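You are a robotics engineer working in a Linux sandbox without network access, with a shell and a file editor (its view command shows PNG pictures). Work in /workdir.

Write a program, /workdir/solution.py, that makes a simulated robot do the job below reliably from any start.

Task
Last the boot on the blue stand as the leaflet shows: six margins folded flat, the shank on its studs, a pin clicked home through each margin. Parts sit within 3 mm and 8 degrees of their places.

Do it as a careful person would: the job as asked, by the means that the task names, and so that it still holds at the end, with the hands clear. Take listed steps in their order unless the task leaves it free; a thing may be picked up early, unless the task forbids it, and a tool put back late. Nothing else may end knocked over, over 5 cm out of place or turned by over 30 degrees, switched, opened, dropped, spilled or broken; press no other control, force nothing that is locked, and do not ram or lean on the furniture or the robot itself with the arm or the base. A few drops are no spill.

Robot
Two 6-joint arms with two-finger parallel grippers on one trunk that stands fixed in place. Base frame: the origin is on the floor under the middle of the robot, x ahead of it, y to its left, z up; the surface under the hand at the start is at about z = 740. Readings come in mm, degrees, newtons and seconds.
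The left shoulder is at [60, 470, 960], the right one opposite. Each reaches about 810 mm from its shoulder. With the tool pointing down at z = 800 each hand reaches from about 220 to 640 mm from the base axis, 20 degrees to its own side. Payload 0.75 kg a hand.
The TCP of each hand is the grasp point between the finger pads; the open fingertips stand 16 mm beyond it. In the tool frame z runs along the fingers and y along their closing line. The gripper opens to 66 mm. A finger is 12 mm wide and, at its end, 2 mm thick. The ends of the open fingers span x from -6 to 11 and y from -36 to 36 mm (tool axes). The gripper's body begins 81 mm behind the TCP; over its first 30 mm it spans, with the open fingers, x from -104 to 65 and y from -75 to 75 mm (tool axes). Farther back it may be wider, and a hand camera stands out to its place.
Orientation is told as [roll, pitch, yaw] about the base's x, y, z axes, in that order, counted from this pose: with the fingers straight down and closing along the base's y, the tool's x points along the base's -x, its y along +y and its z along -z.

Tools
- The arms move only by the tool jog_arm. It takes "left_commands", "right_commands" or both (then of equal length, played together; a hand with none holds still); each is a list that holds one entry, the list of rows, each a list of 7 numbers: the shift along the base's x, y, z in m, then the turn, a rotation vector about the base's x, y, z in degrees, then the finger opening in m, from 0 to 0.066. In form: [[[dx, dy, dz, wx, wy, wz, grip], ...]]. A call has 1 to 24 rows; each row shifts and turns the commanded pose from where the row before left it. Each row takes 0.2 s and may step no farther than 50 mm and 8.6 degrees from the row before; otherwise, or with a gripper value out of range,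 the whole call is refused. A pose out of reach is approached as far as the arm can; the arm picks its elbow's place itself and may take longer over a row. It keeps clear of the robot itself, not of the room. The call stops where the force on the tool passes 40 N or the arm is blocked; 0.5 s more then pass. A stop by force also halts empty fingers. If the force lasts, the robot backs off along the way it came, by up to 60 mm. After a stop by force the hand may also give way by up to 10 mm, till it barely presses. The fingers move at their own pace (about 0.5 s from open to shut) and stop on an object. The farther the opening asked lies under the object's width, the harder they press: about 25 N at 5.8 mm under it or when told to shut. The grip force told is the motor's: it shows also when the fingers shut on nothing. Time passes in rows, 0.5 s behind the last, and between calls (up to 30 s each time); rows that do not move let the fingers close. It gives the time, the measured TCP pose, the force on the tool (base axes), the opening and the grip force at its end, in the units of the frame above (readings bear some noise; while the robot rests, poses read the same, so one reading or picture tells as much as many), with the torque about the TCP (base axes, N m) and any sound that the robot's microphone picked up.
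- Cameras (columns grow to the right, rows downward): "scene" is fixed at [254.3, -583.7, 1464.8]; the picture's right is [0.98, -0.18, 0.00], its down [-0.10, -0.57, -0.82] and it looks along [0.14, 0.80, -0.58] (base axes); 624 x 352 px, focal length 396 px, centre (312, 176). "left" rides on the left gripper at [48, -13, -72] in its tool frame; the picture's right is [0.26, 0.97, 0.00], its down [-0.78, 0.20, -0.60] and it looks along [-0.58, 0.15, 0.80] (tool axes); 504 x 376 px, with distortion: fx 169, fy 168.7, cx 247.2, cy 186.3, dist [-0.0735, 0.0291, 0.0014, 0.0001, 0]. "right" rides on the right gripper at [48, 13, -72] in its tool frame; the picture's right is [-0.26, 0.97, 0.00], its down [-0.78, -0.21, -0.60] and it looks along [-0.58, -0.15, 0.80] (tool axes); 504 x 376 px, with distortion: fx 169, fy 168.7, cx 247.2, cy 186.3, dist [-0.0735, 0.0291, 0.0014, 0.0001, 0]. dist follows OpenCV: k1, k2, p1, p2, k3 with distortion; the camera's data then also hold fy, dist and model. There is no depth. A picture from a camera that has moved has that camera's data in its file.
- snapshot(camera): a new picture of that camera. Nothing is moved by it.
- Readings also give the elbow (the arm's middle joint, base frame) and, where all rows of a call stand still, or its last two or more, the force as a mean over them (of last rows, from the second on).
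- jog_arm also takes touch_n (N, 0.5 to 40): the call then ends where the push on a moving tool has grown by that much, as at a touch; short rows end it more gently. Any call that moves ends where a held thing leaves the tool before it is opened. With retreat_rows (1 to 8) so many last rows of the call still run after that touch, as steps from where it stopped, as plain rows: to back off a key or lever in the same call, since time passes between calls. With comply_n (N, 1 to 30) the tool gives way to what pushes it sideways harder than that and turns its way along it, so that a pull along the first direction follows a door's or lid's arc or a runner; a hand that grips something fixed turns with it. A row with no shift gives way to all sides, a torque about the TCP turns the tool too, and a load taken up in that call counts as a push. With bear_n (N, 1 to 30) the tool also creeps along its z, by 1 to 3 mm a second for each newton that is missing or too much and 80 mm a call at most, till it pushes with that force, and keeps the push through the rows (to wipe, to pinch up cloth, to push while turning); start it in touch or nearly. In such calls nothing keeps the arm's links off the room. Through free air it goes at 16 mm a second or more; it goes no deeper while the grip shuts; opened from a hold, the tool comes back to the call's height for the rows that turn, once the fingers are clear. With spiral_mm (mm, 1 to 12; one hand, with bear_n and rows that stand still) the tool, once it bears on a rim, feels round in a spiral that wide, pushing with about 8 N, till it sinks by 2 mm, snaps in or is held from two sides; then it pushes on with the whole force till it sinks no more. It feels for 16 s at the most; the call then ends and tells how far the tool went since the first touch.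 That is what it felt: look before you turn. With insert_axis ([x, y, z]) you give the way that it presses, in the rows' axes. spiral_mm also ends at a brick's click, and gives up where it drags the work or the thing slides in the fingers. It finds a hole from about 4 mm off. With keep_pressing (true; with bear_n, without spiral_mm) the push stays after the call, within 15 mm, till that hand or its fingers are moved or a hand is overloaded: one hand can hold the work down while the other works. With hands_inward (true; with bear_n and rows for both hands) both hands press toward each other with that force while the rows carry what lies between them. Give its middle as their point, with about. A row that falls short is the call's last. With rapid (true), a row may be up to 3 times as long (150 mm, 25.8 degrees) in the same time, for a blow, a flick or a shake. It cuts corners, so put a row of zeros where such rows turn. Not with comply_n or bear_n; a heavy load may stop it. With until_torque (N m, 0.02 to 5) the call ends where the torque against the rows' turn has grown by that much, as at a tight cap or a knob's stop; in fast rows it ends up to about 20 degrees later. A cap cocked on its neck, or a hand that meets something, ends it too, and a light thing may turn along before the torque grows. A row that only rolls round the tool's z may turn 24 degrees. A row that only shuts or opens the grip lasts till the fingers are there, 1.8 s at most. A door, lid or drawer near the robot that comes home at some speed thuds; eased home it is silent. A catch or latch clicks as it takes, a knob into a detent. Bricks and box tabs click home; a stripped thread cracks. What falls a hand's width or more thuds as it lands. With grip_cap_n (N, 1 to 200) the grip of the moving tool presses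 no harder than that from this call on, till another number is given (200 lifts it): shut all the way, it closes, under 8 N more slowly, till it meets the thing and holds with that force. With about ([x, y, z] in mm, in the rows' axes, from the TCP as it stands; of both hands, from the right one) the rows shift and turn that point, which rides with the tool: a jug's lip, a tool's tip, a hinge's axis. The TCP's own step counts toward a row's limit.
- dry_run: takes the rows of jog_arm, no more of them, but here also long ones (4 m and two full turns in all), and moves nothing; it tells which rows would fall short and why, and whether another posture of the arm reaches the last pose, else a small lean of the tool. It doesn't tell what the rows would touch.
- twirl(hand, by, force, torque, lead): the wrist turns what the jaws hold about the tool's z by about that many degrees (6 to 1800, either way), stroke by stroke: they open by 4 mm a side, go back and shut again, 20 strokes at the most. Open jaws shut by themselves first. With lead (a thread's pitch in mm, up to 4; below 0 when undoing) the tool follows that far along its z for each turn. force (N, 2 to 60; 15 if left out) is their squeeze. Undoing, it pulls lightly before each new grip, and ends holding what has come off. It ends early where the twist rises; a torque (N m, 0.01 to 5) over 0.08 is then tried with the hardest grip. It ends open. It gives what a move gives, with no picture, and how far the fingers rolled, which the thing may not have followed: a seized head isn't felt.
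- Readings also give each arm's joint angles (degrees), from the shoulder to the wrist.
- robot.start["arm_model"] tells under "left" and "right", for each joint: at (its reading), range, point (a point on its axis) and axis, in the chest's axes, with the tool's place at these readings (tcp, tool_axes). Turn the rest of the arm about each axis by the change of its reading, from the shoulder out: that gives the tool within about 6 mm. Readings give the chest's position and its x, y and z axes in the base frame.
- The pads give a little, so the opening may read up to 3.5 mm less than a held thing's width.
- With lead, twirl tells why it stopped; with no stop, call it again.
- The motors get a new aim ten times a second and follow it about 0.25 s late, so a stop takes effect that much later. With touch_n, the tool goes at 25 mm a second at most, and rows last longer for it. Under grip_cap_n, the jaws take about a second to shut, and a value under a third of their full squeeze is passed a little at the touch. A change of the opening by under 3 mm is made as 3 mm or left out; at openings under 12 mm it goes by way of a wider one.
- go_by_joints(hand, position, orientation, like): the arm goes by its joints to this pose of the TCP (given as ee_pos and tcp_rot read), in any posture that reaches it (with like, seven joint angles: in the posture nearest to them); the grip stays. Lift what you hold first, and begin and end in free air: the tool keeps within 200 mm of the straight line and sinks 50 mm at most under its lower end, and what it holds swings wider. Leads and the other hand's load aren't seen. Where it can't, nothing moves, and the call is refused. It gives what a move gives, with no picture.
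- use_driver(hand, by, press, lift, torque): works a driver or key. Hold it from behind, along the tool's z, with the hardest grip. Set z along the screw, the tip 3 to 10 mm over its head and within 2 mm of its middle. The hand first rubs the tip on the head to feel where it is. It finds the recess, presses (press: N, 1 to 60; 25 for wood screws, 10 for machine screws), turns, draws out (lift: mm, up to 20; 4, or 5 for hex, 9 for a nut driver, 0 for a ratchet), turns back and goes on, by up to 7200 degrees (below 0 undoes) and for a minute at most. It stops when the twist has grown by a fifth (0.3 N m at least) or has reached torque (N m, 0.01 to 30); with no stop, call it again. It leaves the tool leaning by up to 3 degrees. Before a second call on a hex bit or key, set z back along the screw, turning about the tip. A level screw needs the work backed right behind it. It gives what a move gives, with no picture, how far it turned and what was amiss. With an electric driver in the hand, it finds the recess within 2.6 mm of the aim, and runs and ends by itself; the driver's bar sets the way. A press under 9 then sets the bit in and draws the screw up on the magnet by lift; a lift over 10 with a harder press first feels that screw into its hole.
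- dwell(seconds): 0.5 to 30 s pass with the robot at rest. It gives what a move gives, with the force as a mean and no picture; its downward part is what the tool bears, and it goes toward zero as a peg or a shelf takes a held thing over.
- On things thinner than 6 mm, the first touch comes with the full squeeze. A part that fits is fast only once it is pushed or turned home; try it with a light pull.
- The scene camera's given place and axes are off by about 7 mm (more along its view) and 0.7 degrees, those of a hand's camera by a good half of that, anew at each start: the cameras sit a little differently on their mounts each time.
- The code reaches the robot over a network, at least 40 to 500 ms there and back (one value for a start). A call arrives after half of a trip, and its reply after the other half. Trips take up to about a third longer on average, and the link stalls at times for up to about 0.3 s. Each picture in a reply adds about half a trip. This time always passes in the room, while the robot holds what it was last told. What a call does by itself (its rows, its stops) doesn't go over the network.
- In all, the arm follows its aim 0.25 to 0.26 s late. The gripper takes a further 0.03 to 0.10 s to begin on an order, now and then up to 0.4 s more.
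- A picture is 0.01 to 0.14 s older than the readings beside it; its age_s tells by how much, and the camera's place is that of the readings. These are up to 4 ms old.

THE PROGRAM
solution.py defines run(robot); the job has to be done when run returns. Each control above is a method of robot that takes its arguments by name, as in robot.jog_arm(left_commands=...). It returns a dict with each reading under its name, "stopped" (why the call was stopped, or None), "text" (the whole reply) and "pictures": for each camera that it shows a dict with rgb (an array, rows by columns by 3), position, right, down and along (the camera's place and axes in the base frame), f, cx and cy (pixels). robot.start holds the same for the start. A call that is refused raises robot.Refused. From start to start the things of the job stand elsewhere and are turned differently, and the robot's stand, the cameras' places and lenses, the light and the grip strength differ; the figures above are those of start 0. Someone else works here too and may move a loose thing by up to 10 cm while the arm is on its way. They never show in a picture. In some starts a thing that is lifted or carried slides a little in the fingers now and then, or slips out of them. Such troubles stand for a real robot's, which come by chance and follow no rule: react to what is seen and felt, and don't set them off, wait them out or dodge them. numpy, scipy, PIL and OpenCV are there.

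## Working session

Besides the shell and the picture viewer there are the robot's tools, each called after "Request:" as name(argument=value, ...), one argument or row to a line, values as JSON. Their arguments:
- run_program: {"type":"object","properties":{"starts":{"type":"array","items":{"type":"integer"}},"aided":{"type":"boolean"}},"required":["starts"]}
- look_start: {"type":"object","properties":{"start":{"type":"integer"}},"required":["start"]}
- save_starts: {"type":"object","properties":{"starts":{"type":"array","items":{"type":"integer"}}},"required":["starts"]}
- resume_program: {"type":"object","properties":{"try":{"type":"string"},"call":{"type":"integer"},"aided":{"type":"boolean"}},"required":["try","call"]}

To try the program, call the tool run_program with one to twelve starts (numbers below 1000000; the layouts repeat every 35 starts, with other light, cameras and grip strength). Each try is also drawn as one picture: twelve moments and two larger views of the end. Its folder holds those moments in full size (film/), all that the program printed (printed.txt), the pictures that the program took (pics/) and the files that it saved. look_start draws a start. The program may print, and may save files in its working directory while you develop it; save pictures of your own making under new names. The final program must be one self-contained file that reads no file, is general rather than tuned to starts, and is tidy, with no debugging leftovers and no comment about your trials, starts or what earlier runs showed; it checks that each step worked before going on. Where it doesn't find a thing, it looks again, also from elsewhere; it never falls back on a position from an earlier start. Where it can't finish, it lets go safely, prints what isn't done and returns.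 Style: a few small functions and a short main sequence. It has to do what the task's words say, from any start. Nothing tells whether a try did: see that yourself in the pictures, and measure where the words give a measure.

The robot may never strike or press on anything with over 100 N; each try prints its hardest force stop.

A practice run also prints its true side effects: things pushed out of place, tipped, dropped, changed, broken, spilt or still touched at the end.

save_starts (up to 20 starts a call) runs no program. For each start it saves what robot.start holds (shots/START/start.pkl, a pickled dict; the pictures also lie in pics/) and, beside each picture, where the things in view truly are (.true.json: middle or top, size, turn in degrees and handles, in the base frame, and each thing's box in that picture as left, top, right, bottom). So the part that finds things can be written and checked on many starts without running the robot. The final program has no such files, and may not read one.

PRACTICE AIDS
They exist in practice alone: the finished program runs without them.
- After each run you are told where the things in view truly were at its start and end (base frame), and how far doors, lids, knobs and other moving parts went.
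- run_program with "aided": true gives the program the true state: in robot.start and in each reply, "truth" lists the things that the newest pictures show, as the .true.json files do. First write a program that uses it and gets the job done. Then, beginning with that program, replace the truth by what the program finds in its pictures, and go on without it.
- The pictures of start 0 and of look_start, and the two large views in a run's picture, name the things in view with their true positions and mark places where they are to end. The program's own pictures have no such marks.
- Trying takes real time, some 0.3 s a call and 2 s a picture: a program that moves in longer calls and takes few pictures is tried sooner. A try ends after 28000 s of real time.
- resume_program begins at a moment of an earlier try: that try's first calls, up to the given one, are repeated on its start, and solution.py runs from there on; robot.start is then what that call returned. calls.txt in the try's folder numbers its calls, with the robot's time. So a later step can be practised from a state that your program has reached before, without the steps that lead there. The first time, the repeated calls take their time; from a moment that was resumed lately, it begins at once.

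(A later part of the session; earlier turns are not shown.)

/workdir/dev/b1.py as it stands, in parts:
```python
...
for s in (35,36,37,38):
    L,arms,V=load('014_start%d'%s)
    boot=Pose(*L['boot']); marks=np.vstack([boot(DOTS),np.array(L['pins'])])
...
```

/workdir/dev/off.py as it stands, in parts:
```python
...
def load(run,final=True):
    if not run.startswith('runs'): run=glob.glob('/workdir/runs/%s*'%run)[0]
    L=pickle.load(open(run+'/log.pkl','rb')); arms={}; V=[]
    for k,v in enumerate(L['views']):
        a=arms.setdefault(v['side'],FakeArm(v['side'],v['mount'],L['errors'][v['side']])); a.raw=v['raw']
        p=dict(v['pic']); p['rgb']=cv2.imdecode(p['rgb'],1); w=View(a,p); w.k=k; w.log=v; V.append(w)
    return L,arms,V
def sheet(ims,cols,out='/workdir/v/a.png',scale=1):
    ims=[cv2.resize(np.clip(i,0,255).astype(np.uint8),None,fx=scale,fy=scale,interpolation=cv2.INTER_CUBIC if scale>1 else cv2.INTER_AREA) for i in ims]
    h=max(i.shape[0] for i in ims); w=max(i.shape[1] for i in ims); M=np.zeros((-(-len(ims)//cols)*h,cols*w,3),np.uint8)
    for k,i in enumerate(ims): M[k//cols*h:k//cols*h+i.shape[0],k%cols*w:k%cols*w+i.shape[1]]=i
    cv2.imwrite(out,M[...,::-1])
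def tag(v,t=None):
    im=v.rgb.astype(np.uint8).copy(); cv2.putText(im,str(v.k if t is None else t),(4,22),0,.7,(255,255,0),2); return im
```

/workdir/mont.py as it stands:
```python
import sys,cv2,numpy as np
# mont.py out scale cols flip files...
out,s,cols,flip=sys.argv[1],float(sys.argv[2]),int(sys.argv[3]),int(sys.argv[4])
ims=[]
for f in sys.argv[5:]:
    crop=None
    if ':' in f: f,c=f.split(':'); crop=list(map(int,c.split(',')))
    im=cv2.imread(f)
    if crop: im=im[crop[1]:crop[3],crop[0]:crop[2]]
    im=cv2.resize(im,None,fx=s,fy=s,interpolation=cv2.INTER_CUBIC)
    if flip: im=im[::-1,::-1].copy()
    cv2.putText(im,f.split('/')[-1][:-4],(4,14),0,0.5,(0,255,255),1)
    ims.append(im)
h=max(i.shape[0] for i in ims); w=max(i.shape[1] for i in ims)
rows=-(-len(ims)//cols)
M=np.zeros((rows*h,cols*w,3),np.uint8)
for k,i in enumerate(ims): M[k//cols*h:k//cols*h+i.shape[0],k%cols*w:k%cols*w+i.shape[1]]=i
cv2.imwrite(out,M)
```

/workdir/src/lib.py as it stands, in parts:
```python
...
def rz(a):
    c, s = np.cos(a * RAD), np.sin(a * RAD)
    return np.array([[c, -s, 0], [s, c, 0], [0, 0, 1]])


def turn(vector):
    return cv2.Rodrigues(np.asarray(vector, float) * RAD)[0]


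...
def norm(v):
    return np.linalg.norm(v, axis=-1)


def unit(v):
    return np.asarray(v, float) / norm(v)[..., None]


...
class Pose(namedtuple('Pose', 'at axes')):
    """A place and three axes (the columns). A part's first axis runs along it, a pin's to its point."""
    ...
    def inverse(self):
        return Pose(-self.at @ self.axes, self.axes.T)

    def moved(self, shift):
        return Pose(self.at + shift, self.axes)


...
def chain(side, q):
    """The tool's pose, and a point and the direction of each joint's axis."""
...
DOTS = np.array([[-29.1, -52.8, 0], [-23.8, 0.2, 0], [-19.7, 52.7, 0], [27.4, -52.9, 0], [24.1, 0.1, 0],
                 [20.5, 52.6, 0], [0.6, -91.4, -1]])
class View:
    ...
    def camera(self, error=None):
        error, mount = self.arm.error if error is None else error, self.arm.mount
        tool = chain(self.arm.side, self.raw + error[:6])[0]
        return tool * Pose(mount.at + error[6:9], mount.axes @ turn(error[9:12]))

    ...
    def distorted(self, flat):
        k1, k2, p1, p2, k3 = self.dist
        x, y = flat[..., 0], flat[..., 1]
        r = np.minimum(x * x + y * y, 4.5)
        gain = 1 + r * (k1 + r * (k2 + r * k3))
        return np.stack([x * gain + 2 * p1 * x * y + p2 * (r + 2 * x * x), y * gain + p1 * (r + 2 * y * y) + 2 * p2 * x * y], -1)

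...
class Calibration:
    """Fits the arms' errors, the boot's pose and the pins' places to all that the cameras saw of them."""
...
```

View /workdir/v/a.png

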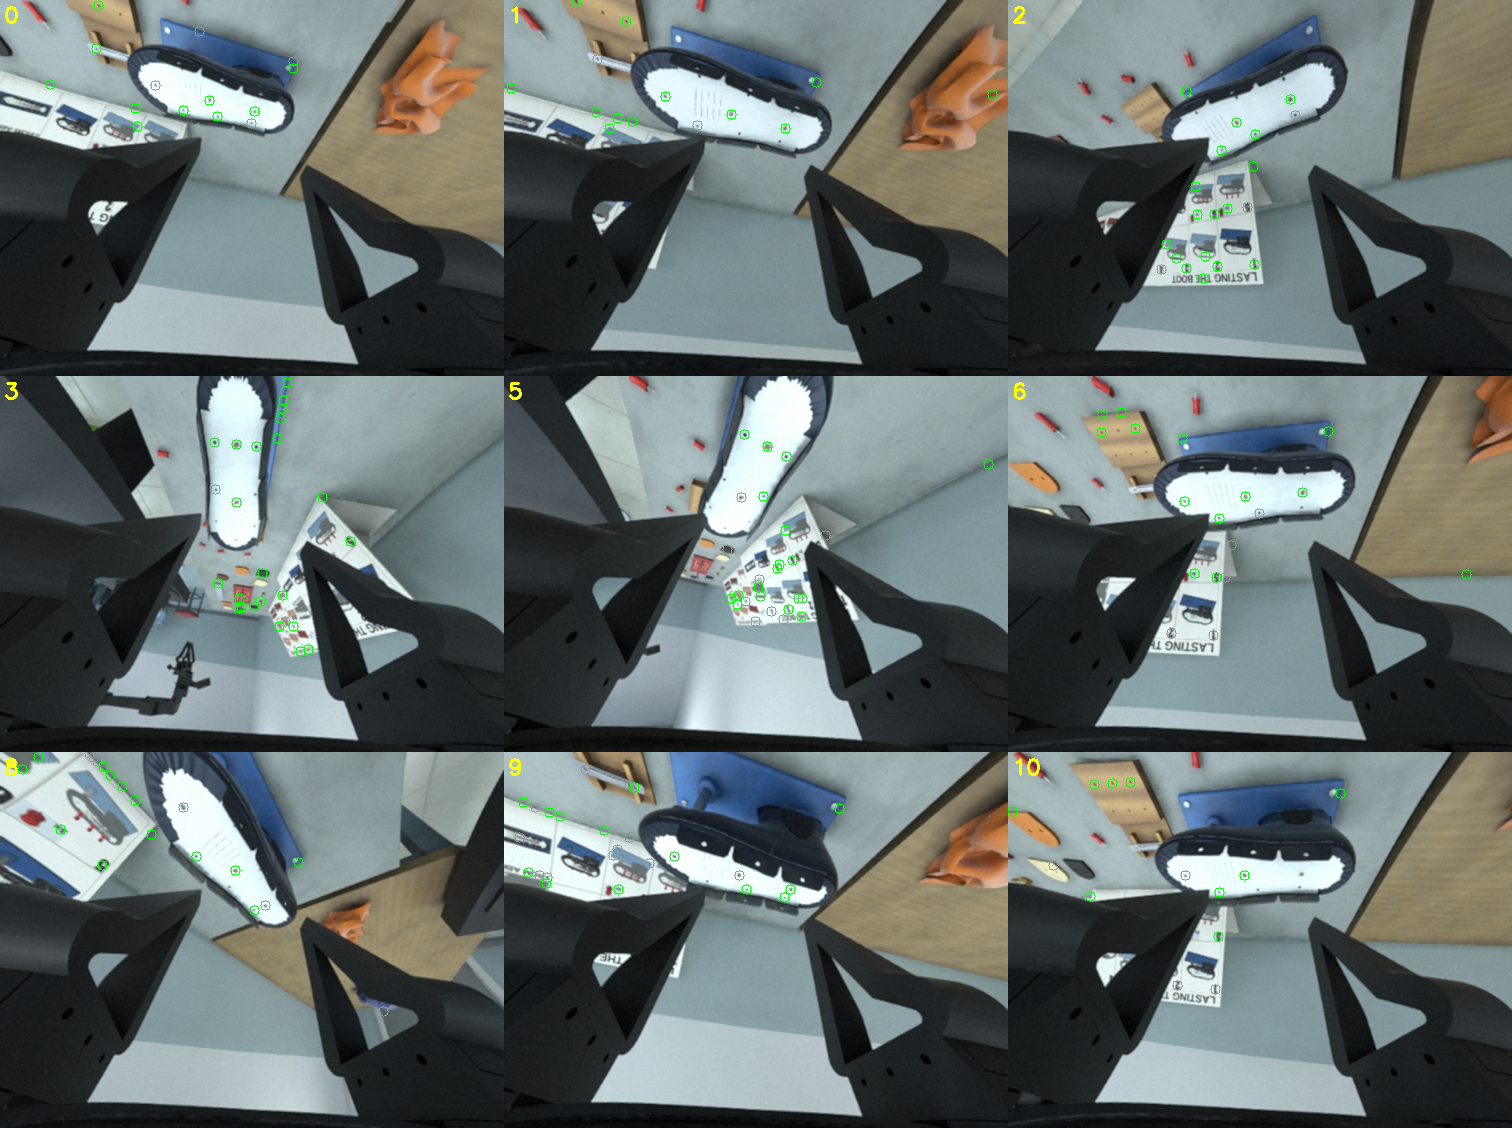

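```bash
cd /workdir/dev && cat > b3.py <<'EOF'
from off import *
ims=[]
for s in (35,36,37,38):
    L,arms,V=load('014_start%d'%s)
    for side in arms:
        W=[v for v in V if v.arm.side==side]
        mx=np.percentile([v.rgb.mean(2) for v in W],80,axis=0)
        v=W[0]; a=v.arm; e=a.error
        mount=Pose(a.mount.at+e[6:9],a.mount.axes@turn(e[9:12]))
        def px(p):
            l=mount.inverse()(p); return v.distorted(l[:,:2]/l[:,2:])*np.diag(v.lens)[:2]+v.lens[:2,2]
        for sg in (-1,1):
            P=np.array([[8.3,sg*33,16],[-1.5,sg*33,16],[8.3,sg*35,16],[-1.5,sg*35,16]]); p=px(P); c=p.mean(0).round().astype(int)
            im=cv2.resize(mx[c[1]-16:c[1]+16,c[0]-16:c[0]+16],None,fx=10,fy=10,interpolation=cv2.INTER_CUBIC); im=np.dstack([im]*3).clip(0,255).astype(np.uint8)
            for q in p: cv2.circle(im,tuple(((q-c+16+.5)*10).round().astype(int).tolist()),3,(255,0,0),-1)
            cv2.putText(im,'%d %s'%(s,side),(4,22),0,.7,(255,255,0),2); ims.append(im)
sheet(ims,4)
EOF
python b3.py
```

```text
(no output)
```

View /workdir/v/a.png

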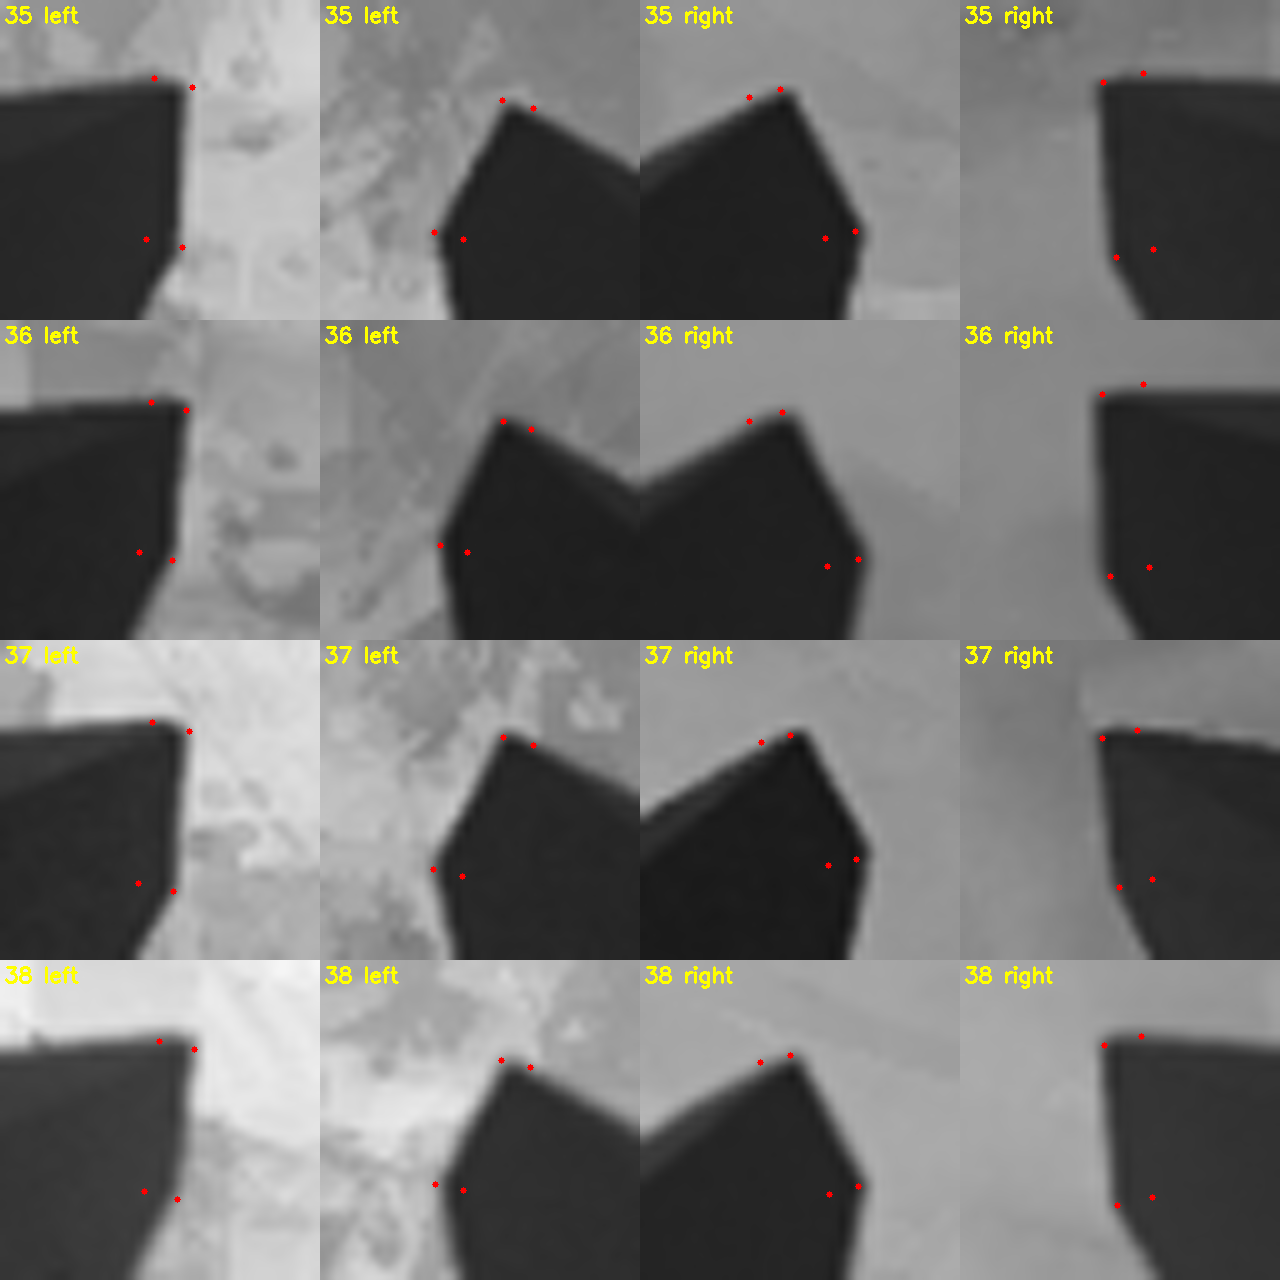

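```bash
cd /workdir/dev && cat > b4.py <<'EOF'
from off import *
def gravity(side,q):
    tool,pl,ax=chain(side,q)
    # rough gravity torques about joints 1,2,4,3
    hand=pl[3]+76/0.9*tool.axes[:,2]
    t=lambda j,items: sum(np.cross(p-pl[j],[0,0,-9.81e-3*m])@ax[j] for p,m in items)
    fore=(pl[2]+pl[3])/2; up=(pl[1]+pl[2])/2
    return np.array([0,t(1,[(hand,.9),(fore,.62),(up,.86)]),t(2,[(hand,.9),(fore,.62)]),t(3,[(hand,.9)]),t(4,[(hand,.9)]),0])
for s in (35,36,37,38):
    L,arms,V=load('014_start%d'%s)
    T={}
    for v in V:
        for t in v.log['truth']:
            if 'pin' in t['name'] and 'red' in t['name']: T[tuple(np.round(np.array(t['centre'])/10))]=t
    P=[]
    for p in L['pins']:
        t=min(T.values(),key=lambda t:norm(np.array(t['centre'])-p)); a=rz(t['yaw'])[:,0]*6
        P.append(min((np.array(t['centre'])+a,np.array(t['centre'])-a),key=lambda c:norm(c-p+[L['boot'][0][0]-463,0,3])))
    P=np.array(P); B=np.array([463,174 if s>36 else 274,916.])
    print('==',s,'pins - truth\n',(np.array(L['pins'])-P).round(1).T,'boot',L['boot'][0]-B)
    for side in arms:
      N=[n for n in L['notes'] if V[n[0]].arm.side==side]
      for name,base,flex in (('zero',0,0),('base',1,0),('flex',0,1),('both',1,1)):
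        def res(x,raw=False):
            marks=np.vstack([B+DOTS,P+x[21:].reshape(-1,3)]); out=[]
            for k,rays,ids,blur in N:
                v=V[k]; e=x[:12].copy(); e[:6]+=flex*x[15:21]*gravity(side,v.raw)
                c=v.camera(e).moved(base*x[12:15]); loc=c.inverse()(marks[ids])
                out.append(((unit(loc)-unit(rays))/(0.0012+blur/norm(loc))[:,None]).ravel())
            return np.concatenate(out+[x[:12]/Calibration.SPREAD,x[12:15]/5,x[15:21]/0.5,(x[21:].reshape(-1,3)/[.5,.5,.3]).ravel()])
        r=optimize.least_squares(res,np.r_[arms[side].error,np.zeros(9+P.size)],loss='cauchy',f_scale=1.5,x_scale='jac',max_nfev=20)
        print(side,name,'cost %.0f'%r.cost,r.x[:6],r.x[6:9],'base',r.x[12:15],'flex',r.x[16:20])
EOF
python b4.py
```

```text
== 35 pins - truth
 [[-3.5 -1.8 -0.7 -2.7 -2.3 -0.5]
 [-1.2  1.7  0.9  0.6 -3.4  2. ]
 [ 3.   3.   3.   3.5  4.3  2.5]] boot [ 1.61 -0.3   0.14]
left zero cost 64 [-1.47 -0.01  0.48  2.77 -1.5  -0.17] [0.3  2.03 2.27] base [ 0.  0. -0.] flex [ 0.  0. -0.  0.]
left base cost 46 [-0.85  0.09  0.07  2.73 -1.29  0.37] [-0.22  1.56  2.21] base [-3.13 -3.73 -1.39] flex [-0. -0. -0.  0.]
left flex cost 53 [-1.44 -0.2   1.14  2.7  -1.46 -0.15] [0.04 1.75 4.64] base [-0. -0. -0.] flex [-0.02 -0.17  0.72  0.08]
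left both cost 42 [-0.92 -0.82  1.38  2.71 -1.39  0.31] [-0.41  1.78  2.24] base [-1.46 -3.81 -2.71] flex [ 0.07 -0.24  0.3  -0.11]
right zero cost 41 [-1.47 -0.23  0.14  2.59  2.14 -0.98] [-6.66 -0.52  4.96] base [-0.  0.  0.] flex [-0. -0. -0.  0.]
right base cost 30 [-0.84 -0.42  0.25  2.6   2.19 -0.94] [-6.76 -0.5   4.27] base [ 6.84 -3.   -1.96] flex [ 0. -0. -0. -0.]
right flex cost 38 [-1.46  0.31 -0.45  2.59  2.07 -1.03] [-6.65 -0.7   4.97] base [ 0.  0. -0.] flex [-0.06  0.15 -0.13 -0.03]
right both cost 29 [-0.83 -0.12 -0.19  2.63  2.   -0.94] [-6.63 -0.59  4.89] base [ 7.12 -2.93 -0.05] flex [-0.02  0.16 -0.02 -0.01]
== 36 pins - truth
 [[-2.2 -1.4 -1.3 -9.  -1.4  1. ]
 [ 0.7  0.8 -0.   4.8  0.9 -7.6]
 [ 2.   1.   2.   2.7  0.8  1.7]] boot [-2.48  0.22  0.54]
left zero cost 84 [ 0.6   0.1  -0.35 -1.16  0.65 -2.15] [ 1.12  0.47 -5.73] base [ 0. -0.  0.] flex [ 0.  0. -0.  0.]
left base cost 66 [ 0.26 -0.23  0.17 -1.07  0.51 -2.42] [ 1.28  0.65 -6.02] base [2.81 1.21 0.1 ] flex [ 0.  0. -0.  0.]
left flex cost 72 [ 0.56  0.34  0.16 -1.1   0.59 -2.21] [ 1.11  0.7  -6.83] base [-0. -0.  0.] flex [-0.02 -0.14 -0.43  0.26]
left both cost 66 [ 0.27  0.03  0.13 -1.08  0.52 -2.42] [ 1.36  0.63 -5.39] base [2.35 1.4  1.08] flex [-0.02 -0.02  0.09  0.18]
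right zero cost 50 [-0.38 -0.11  0.1   0.55  0.6   4.85] [-8.02 -3.6   6.17] base [ 0. -0. -0.] flex [ 0. -0. -0.  0.]
right base cost 50 [-0.33 -0.23  0.17  0.57  0.65  4.84] [-7.94 -3.58  5.93] base [ 0.72 -0.15 -1.07] flex [ 0. -0. -0. -0.]
right flex cost 48 [-0.4   0.44 -0.2   0.57  0.7   4.86] [-7.44 -3.51  6.21] base [-0.  0.  0.] flex [-0.06  0.05  0.22 -0.01]
right both cost 47 [-0.26  0.95 -0.47  0.54  0.57  4.93] [-7.34 -3.49  7.18] base [ 0.45 -1.44  3.13] flex [-0.09  0.08  0.43  0.2 ]
== 37 pins - truth
 [[ 5.3  5.   5.9  5.6  5.3  4.7]
 [-0.4 -1.  -0.1 -0.6 -1.1  0.2]
 [ 3.6  4.1  1.4  3.2  4.   1.3]] boot [6.1  0.21 1.21]
left zero cost 98 [-1.04 -0.31  0.86  1.43 -1.89  3.25] [-1.92 -1.99 -3.55] base [-0. -0. -0.] flex [-0.  0. -0. -0.]
left base cost 33 [-0.36  0.2  -0.31  1.3  -1.68  3.79] [-4.14 -2.05 -2.37] base [-7.07 -1.56 -0.32] flex [-0.  0.  0. -0.]
left flex cost 62 [-0.92 -1.19  0.85  1.21 -1.58  3.34] [-2.85 -2.43  1.21] base [-0. -0.  0.] flex [ 0.05 -0.04  1.37  0.1 ]
left both cost 30 [-0.41 -0.01  0.68  1.3  -1.72  3.75] [-3.9  -2.01 -0.98] base [-6.66 -1.31  0.49] flex [ 0.01 -0.25  0.35  0.65]
right zero cost 34 [-0.05 -0.27  0.47  0.96 -1.27 -0.63] [ 2.29  3.34 -4.79] base [-0. -0.  0.] flex [ 0. -0. -0. -0.]
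right base cost 26 [-0.51 -0.49  0.23  0.91 -1.06 -0.69] [ 2.26  3.36 -4.66] base [-5.03  2.28 -3.11] flex [-0. -0.  0.  0.]
right flex cost 33 [-0.07 -0.35  0.6   0.96 -1.25 -0.66] [ 2.22  3.32 -4.  ] base [0. 0. 0.] flex [-0.01 -0.03  0.39  0.3 ]
right both cost 24 [-0.53  0.19  0.02  0.84 -1.2  -0.64] [ 2.28  3.19 -3.26] base [-6.11  1.88 -0.22] flex [-0.06  0.01  0.26  0.41]
== 38 pins - truth
 [[-0.3  0.3  1.1  1.9  2.  -0.8]
 [ 0.5  0.9  0.8  2.2  1.2  0.8]
 [ 3.5  3.2  3.1  3.7  3.3  2.8]] boot [-1.89  1.43  2.09]
left zero cost 31 [ 0.83 -0.02 -0.11 -1.72  0.67  1.3 ] [-0.27 -2.84 -4.97] base [-0.  0.  0.] flex [ 0.  0. -0.  0.]
left base cost 17 [ 0.34 -0.29  0.23 -1.7   0.63  0.9 ] [ 0.65 -3.13 -4.87] base [ 3.7   2.58 -0.61] flex [-0.  0. -0.  0.]
left flex cost 26 [ 0.81  0.37  0.83 -1.69  0.59  1.25] [ 0.25 -2.79 -6.84] base [-0. -0.  0.] flex [-0.02 -0.26 -0.57 -0.04]
left both cost 15 [ 0.38  0.22  0.53 -1.73  0.62  0.91] [ 0.73 -3.17 -4.32] base [2.86 3.08 0.64] flex [-0.04 -0.15  0.02  0.31]
right zero cost 22 [-0.18 -0.32  0.39  0.85 -0.79  2.65] [-1.57 -1.27 -1.09] base [-0.  0. -0.] flex [ 0. -0. -0. -0.]
right base cost 13 [-0.54 -0.89  0.48  0.86 -0.76  2.56] [-1.95 -1.32 -0.76] base [-4.08  0.74 -3.82] flex [ 0.  0. -0. -0.]
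right flex cost 17 [-0.17 -0.76  0.43  0.88 -0.97  2.67] [-1.67 -1.38  0.76] base [ 0.  0. -0.] flex [0.01 0.1  0.76 0.14]
right both cost 12 [-0.54 -0.85  0.46  0.86 -0.81  2.55] [-1.9  -1.34 -0.3 ] base [-3.8   0.93 -3.03] flex [-0.    0.03  0.3   0.03]
```

```bash
cd /workdir/dev && cat > b5.py <<'EOF'
from off import *
L,arms,V=load('014_start'+sys.argv[1])
sheet([tag(V[int(k)]) for k in sys.argv[2:]],3)
EOF
python b5.py 35 17 18 21 23 24 26 27 29 30; ls ../runs/010_start0 ../runs/010_start0/pics ../runs/013_start0/pics ../runs/009_start0/pics| tr '\n' ' '; cat e7.py | head -70
```

```text
../runs/009_start0/pics: 121_left.json 121_left.png 131_left.json 131_left.png 137_left.json 137_left.png 141_left.json 141_left.png 147_left.json 147_left.png 157_left.json 157_left.png 162_left.json 162_left.png 172_left.json 172_left.png 177_left.json 177_left.png 182_left.json 182_left.png 187_left.json 187_left.png 197_left.json 197_left.png 202_left.json 202_left.png 212_left.json 212_left.png 217_left.json 217_left.png 221_left.json 221_left.png 227_left.json 227_left.png  ../runs/010_start0: calls.txt film film.png log.pkl pics printed.txt solution.py  ../runs/010_start0/pics: 228_left.json 228_left.png 231_left.json 231_left.png 234_left.json 234_left.png 238_left.json 238_left.png 241_left.json 241_left.png 244_left.json 244_left.png 247_left.json 247_left.png 250_left.json 250_left.png 254_left.json 254_left.png 256_left.json 256_left.png  ../runs/013_start0/pics: 178_left.json 178_left.png 187_left.json 187_left.png 189_left.json 189_left.png 204_left.json 204_left.png 207_left.json 207_left.png 222_left.json 222_left.png 224_left.json 224_left.png 233_left.json 233_left.png 235_left.json 235_left.png 245_left.json 245_left.png 247_left.json 247_left.png 262_left.json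 262_left.png 266_left.json 266_left.png 269_left.json 269_left.png 272_left.json 272_left.png 282_left.json 282_left.png 285_left.json 285_left.png def pins(A): return [(t['centre'], t['tilt']) for t in A.truth if 'pin' in t['name'] and 'block' not in t['name'] and t['centre'][2] > 800]
def main(robot):
    L = revive(robot, 'left', '009_start0', [-0.9, 0.35, -0.26, 2.65, -1.32, 0.67]); L.grip = 0
    B = np.array([467.45, 276, 916])
    axis = np.array([0.82, 0, 0.574]); tip = np.array([21.59, 0, 26.91]) - 3.6 * axis
    R = attitude(15, 55); H = B + [24.1, 0.1, 2.0]
    for F in (3, 5, 7, 9, 11, 13, 15, 17, 19, 21, 23, 25, 27, 29):
        r = L.lean(np.array([0, 0, -F]), tip, ahead=0.5); print(F, L.at(tip) - H, L.pose()[1] @ axis, L.force, L.torque, L.aim - L.raw)
        if F % 4 == 1: L.snap('in'); print(pins(L))
        if r['stopped']: break
    print(r['text'])
    L.follow([L.q]); L.grip = 30; L.send([], 3); L.snap('free'); print(pins(L))
    L.glide([L.at(tip) + [0, 0, 30]], R, tip); L.snap('up'); print(pins(L))
run = guard(main)
```

View /workdir/v/a.png

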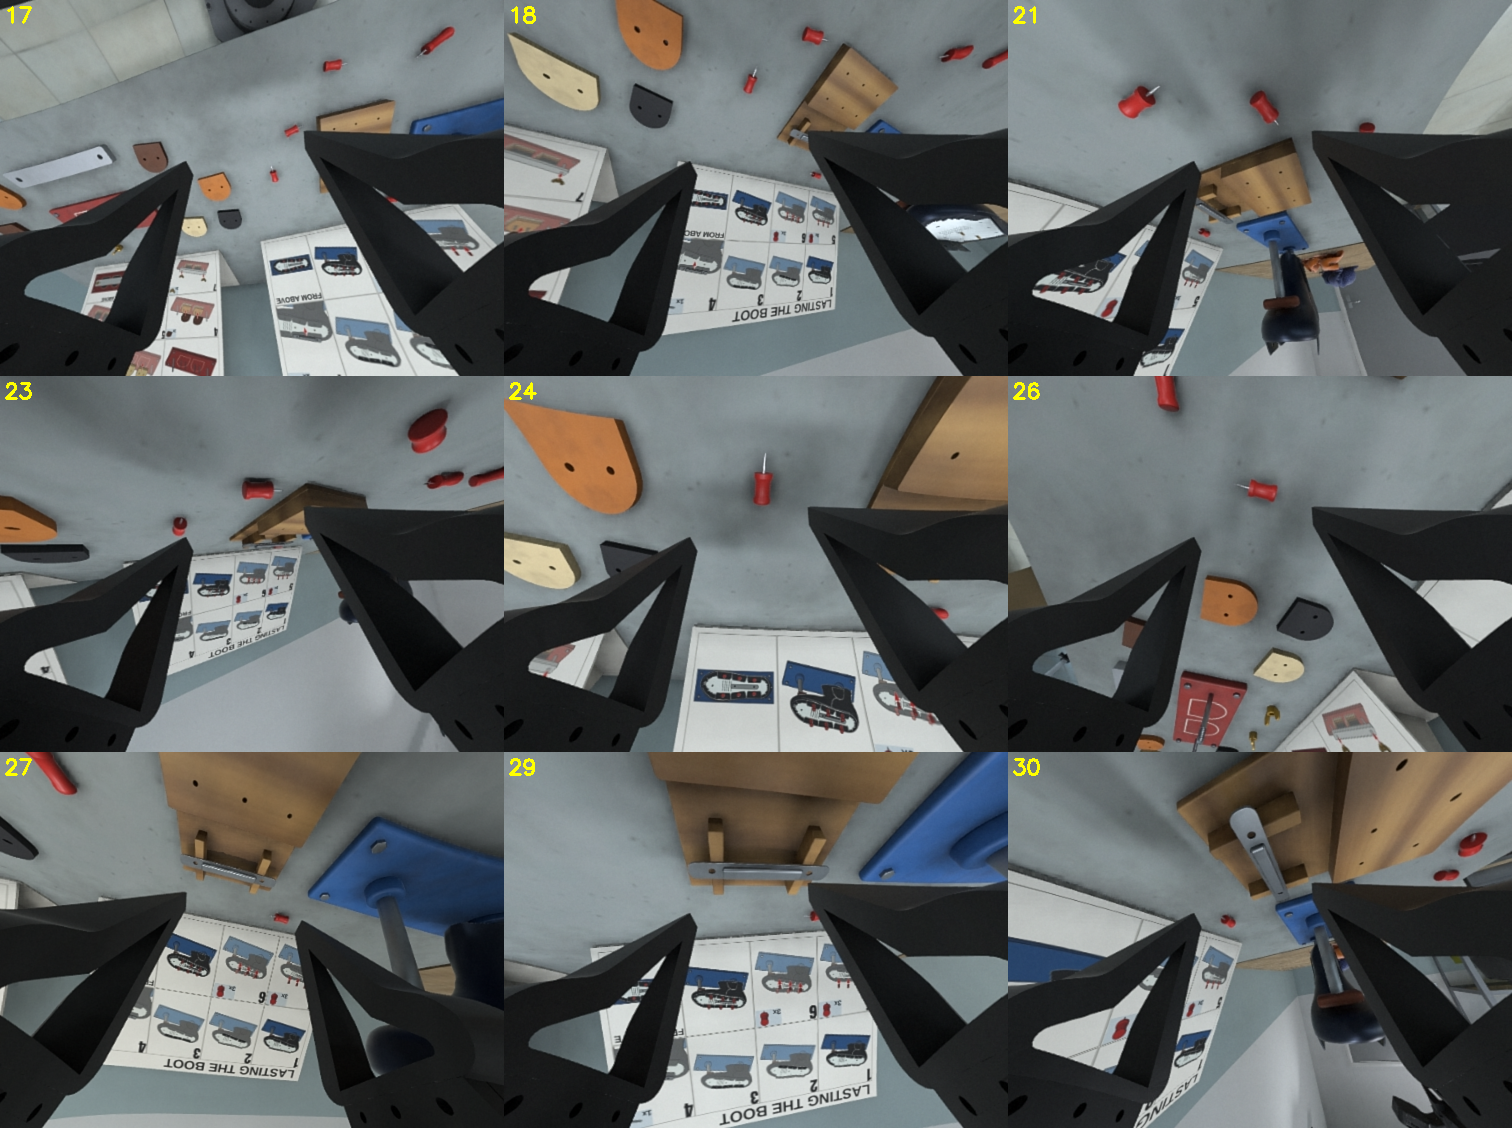

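```bash
cd /workdir && python mont.py v/a.png 1 3 0 runs/009_start0/pics/121_left.png runs/009_start0/pics/131_left.png runs/009_start0/pics/137_left.png runs/009_start0/pics/227_left.png runs/010_start0/pics/254_left.png runs/010_start0/pics/256_left.png runs/013_start0/pics/178_left.png runs/013_start0/pics/187_left.png runs/013_start0/pics/285_left.png; cat dev/e6.py | head -60; cat dev/e10.py
```

```text
def pins(A): return [(t['centre'], t['tilt']) for t in A.truth if 'pin' in t['name'] and 'block' not in t['name'] and t['centre'][2] > 800]
def main(robot):
    try: print(len(pickle.load(open('/workdir/runs/008_start0/log.pkl', 'rb'))[1]))
    except Exception as e: print('no read', e)
    L = Arm(robot, 'left'); L.aim = L.raw + [-0.02, -1.52, 0.3, 0.1, 0.05, 0.13]; L.grip = 0
    L.zero = np.array([-0.9, 0.35, -0.26, 2.65, -1.32, 0.67]); B = np.array([467.45, 276, 916])
    axis = np.array([0.82, 0, 0.574]); tip = np.array([21.59, 0, 26.91]) - 3.6 * axis
    R = attitude(15, 55); H = B + [24.1, 0.1, 2.0]
    L.travel(L.joints(H + [0, 0, 15], R, tip)); print(L.q)
    for off in ([0, 0], [2, 0], [-2, 0], [0, 2], [0, -2], [3, 0], [-3, 0], [0, 0]):
        A = H + [*off, 0]
        L.glide([A + [0, 0, 3]], R, tip, step=3); n = L.settle(A + [0, 0, 2], R, tip, 0.4); L.snap('over'); print('off', off, n, L.at(tip) - H, L.force, pins(L))
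        for z in (0, -2, -4, -6):
            L.follow([L.joints(A + [0, 0, z], R, tip)], free=False); print('  ', z, L.at(tip) - H, L.force, L.torque, L.aim - L.raw)
        L.snap('in'); print(pins(L))
        L.glide([L.at(tip) + [0, 0, 12]], R, tip, step=3); print('  up', L.at(tip) - H)
run = guard(main)
def shank(A): return [(t['centre'], t['yaw'], t['tilt'], t['foot_top_z']) for t in A.truth if 'shank' in t['name']]
def main(robot):
    L = revive(robot, 'left', '012_start0', [-0.9, 0.35, -0.26, 2.65, -1.32, 0.67]); L.grip = 0
    B = np.array([467.45, 276, 916]); R = attitude(-90, 18)
    P = B + [0.35, 19.1 - 1.2, 0]
    for off in ([2.5, 0], [0, 2.5], [-1.5, 0], [0, -1.5], [1.5, 0], [0, 0]):
        A = P + [*off, 0]
        L.glide([A + [0, 0, 11]], R, step=3); n = L.settle(A + [0, 0, 10], R, tol=0.4); print('off', off, n, L.at() - P)
        for z in (8, 6, 4, 2, 0, -2):
            L.follow([L.joints(A + [0, 0, z], R)], free=False); print('  ', z, L.at() - P, rotvec(L.pose()[1] @ R.T), L.force, L.torque)
        L.snap('in'); print(shank(L))
        if off != [0, 0]: L.glide([L.at() + [0, 0, 12]], R, step=3); L.snap('up'); print('  up', L.at() - P, shank(L))
    for F in (3, 6, 10): L.lean(np.array([0, 0, -F]), ahead=1); print(F, L.at() - P, L.force)
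    L.snap('in'); print(shank(L))
    L.relax(); L.grip = 19; L.send([], 3); L.snap(); print(shank(L))
    L.glide([L.at() + [0, 0, 30]], R); L.snap(); print(shank(L))
    L.grip = 0; L.send([], 3); L.glide([P + [0, 0, 8]], R)
    for F in (2, 6, 10, 15): L.lean(np.array([0, 0, -F]), ahead=2); print(F, L.at() - P, L.force)
    L.relax(); L.glide([L.at() + [0, 0, 40]], R); L.grip = 66; L.send([], 3); L.snap(); print(shank(L))
    L.travel(L.joints(B + [30, 20, 60], attitude(0, 0)), hold=1); L.snap()
run = guard(main)
```

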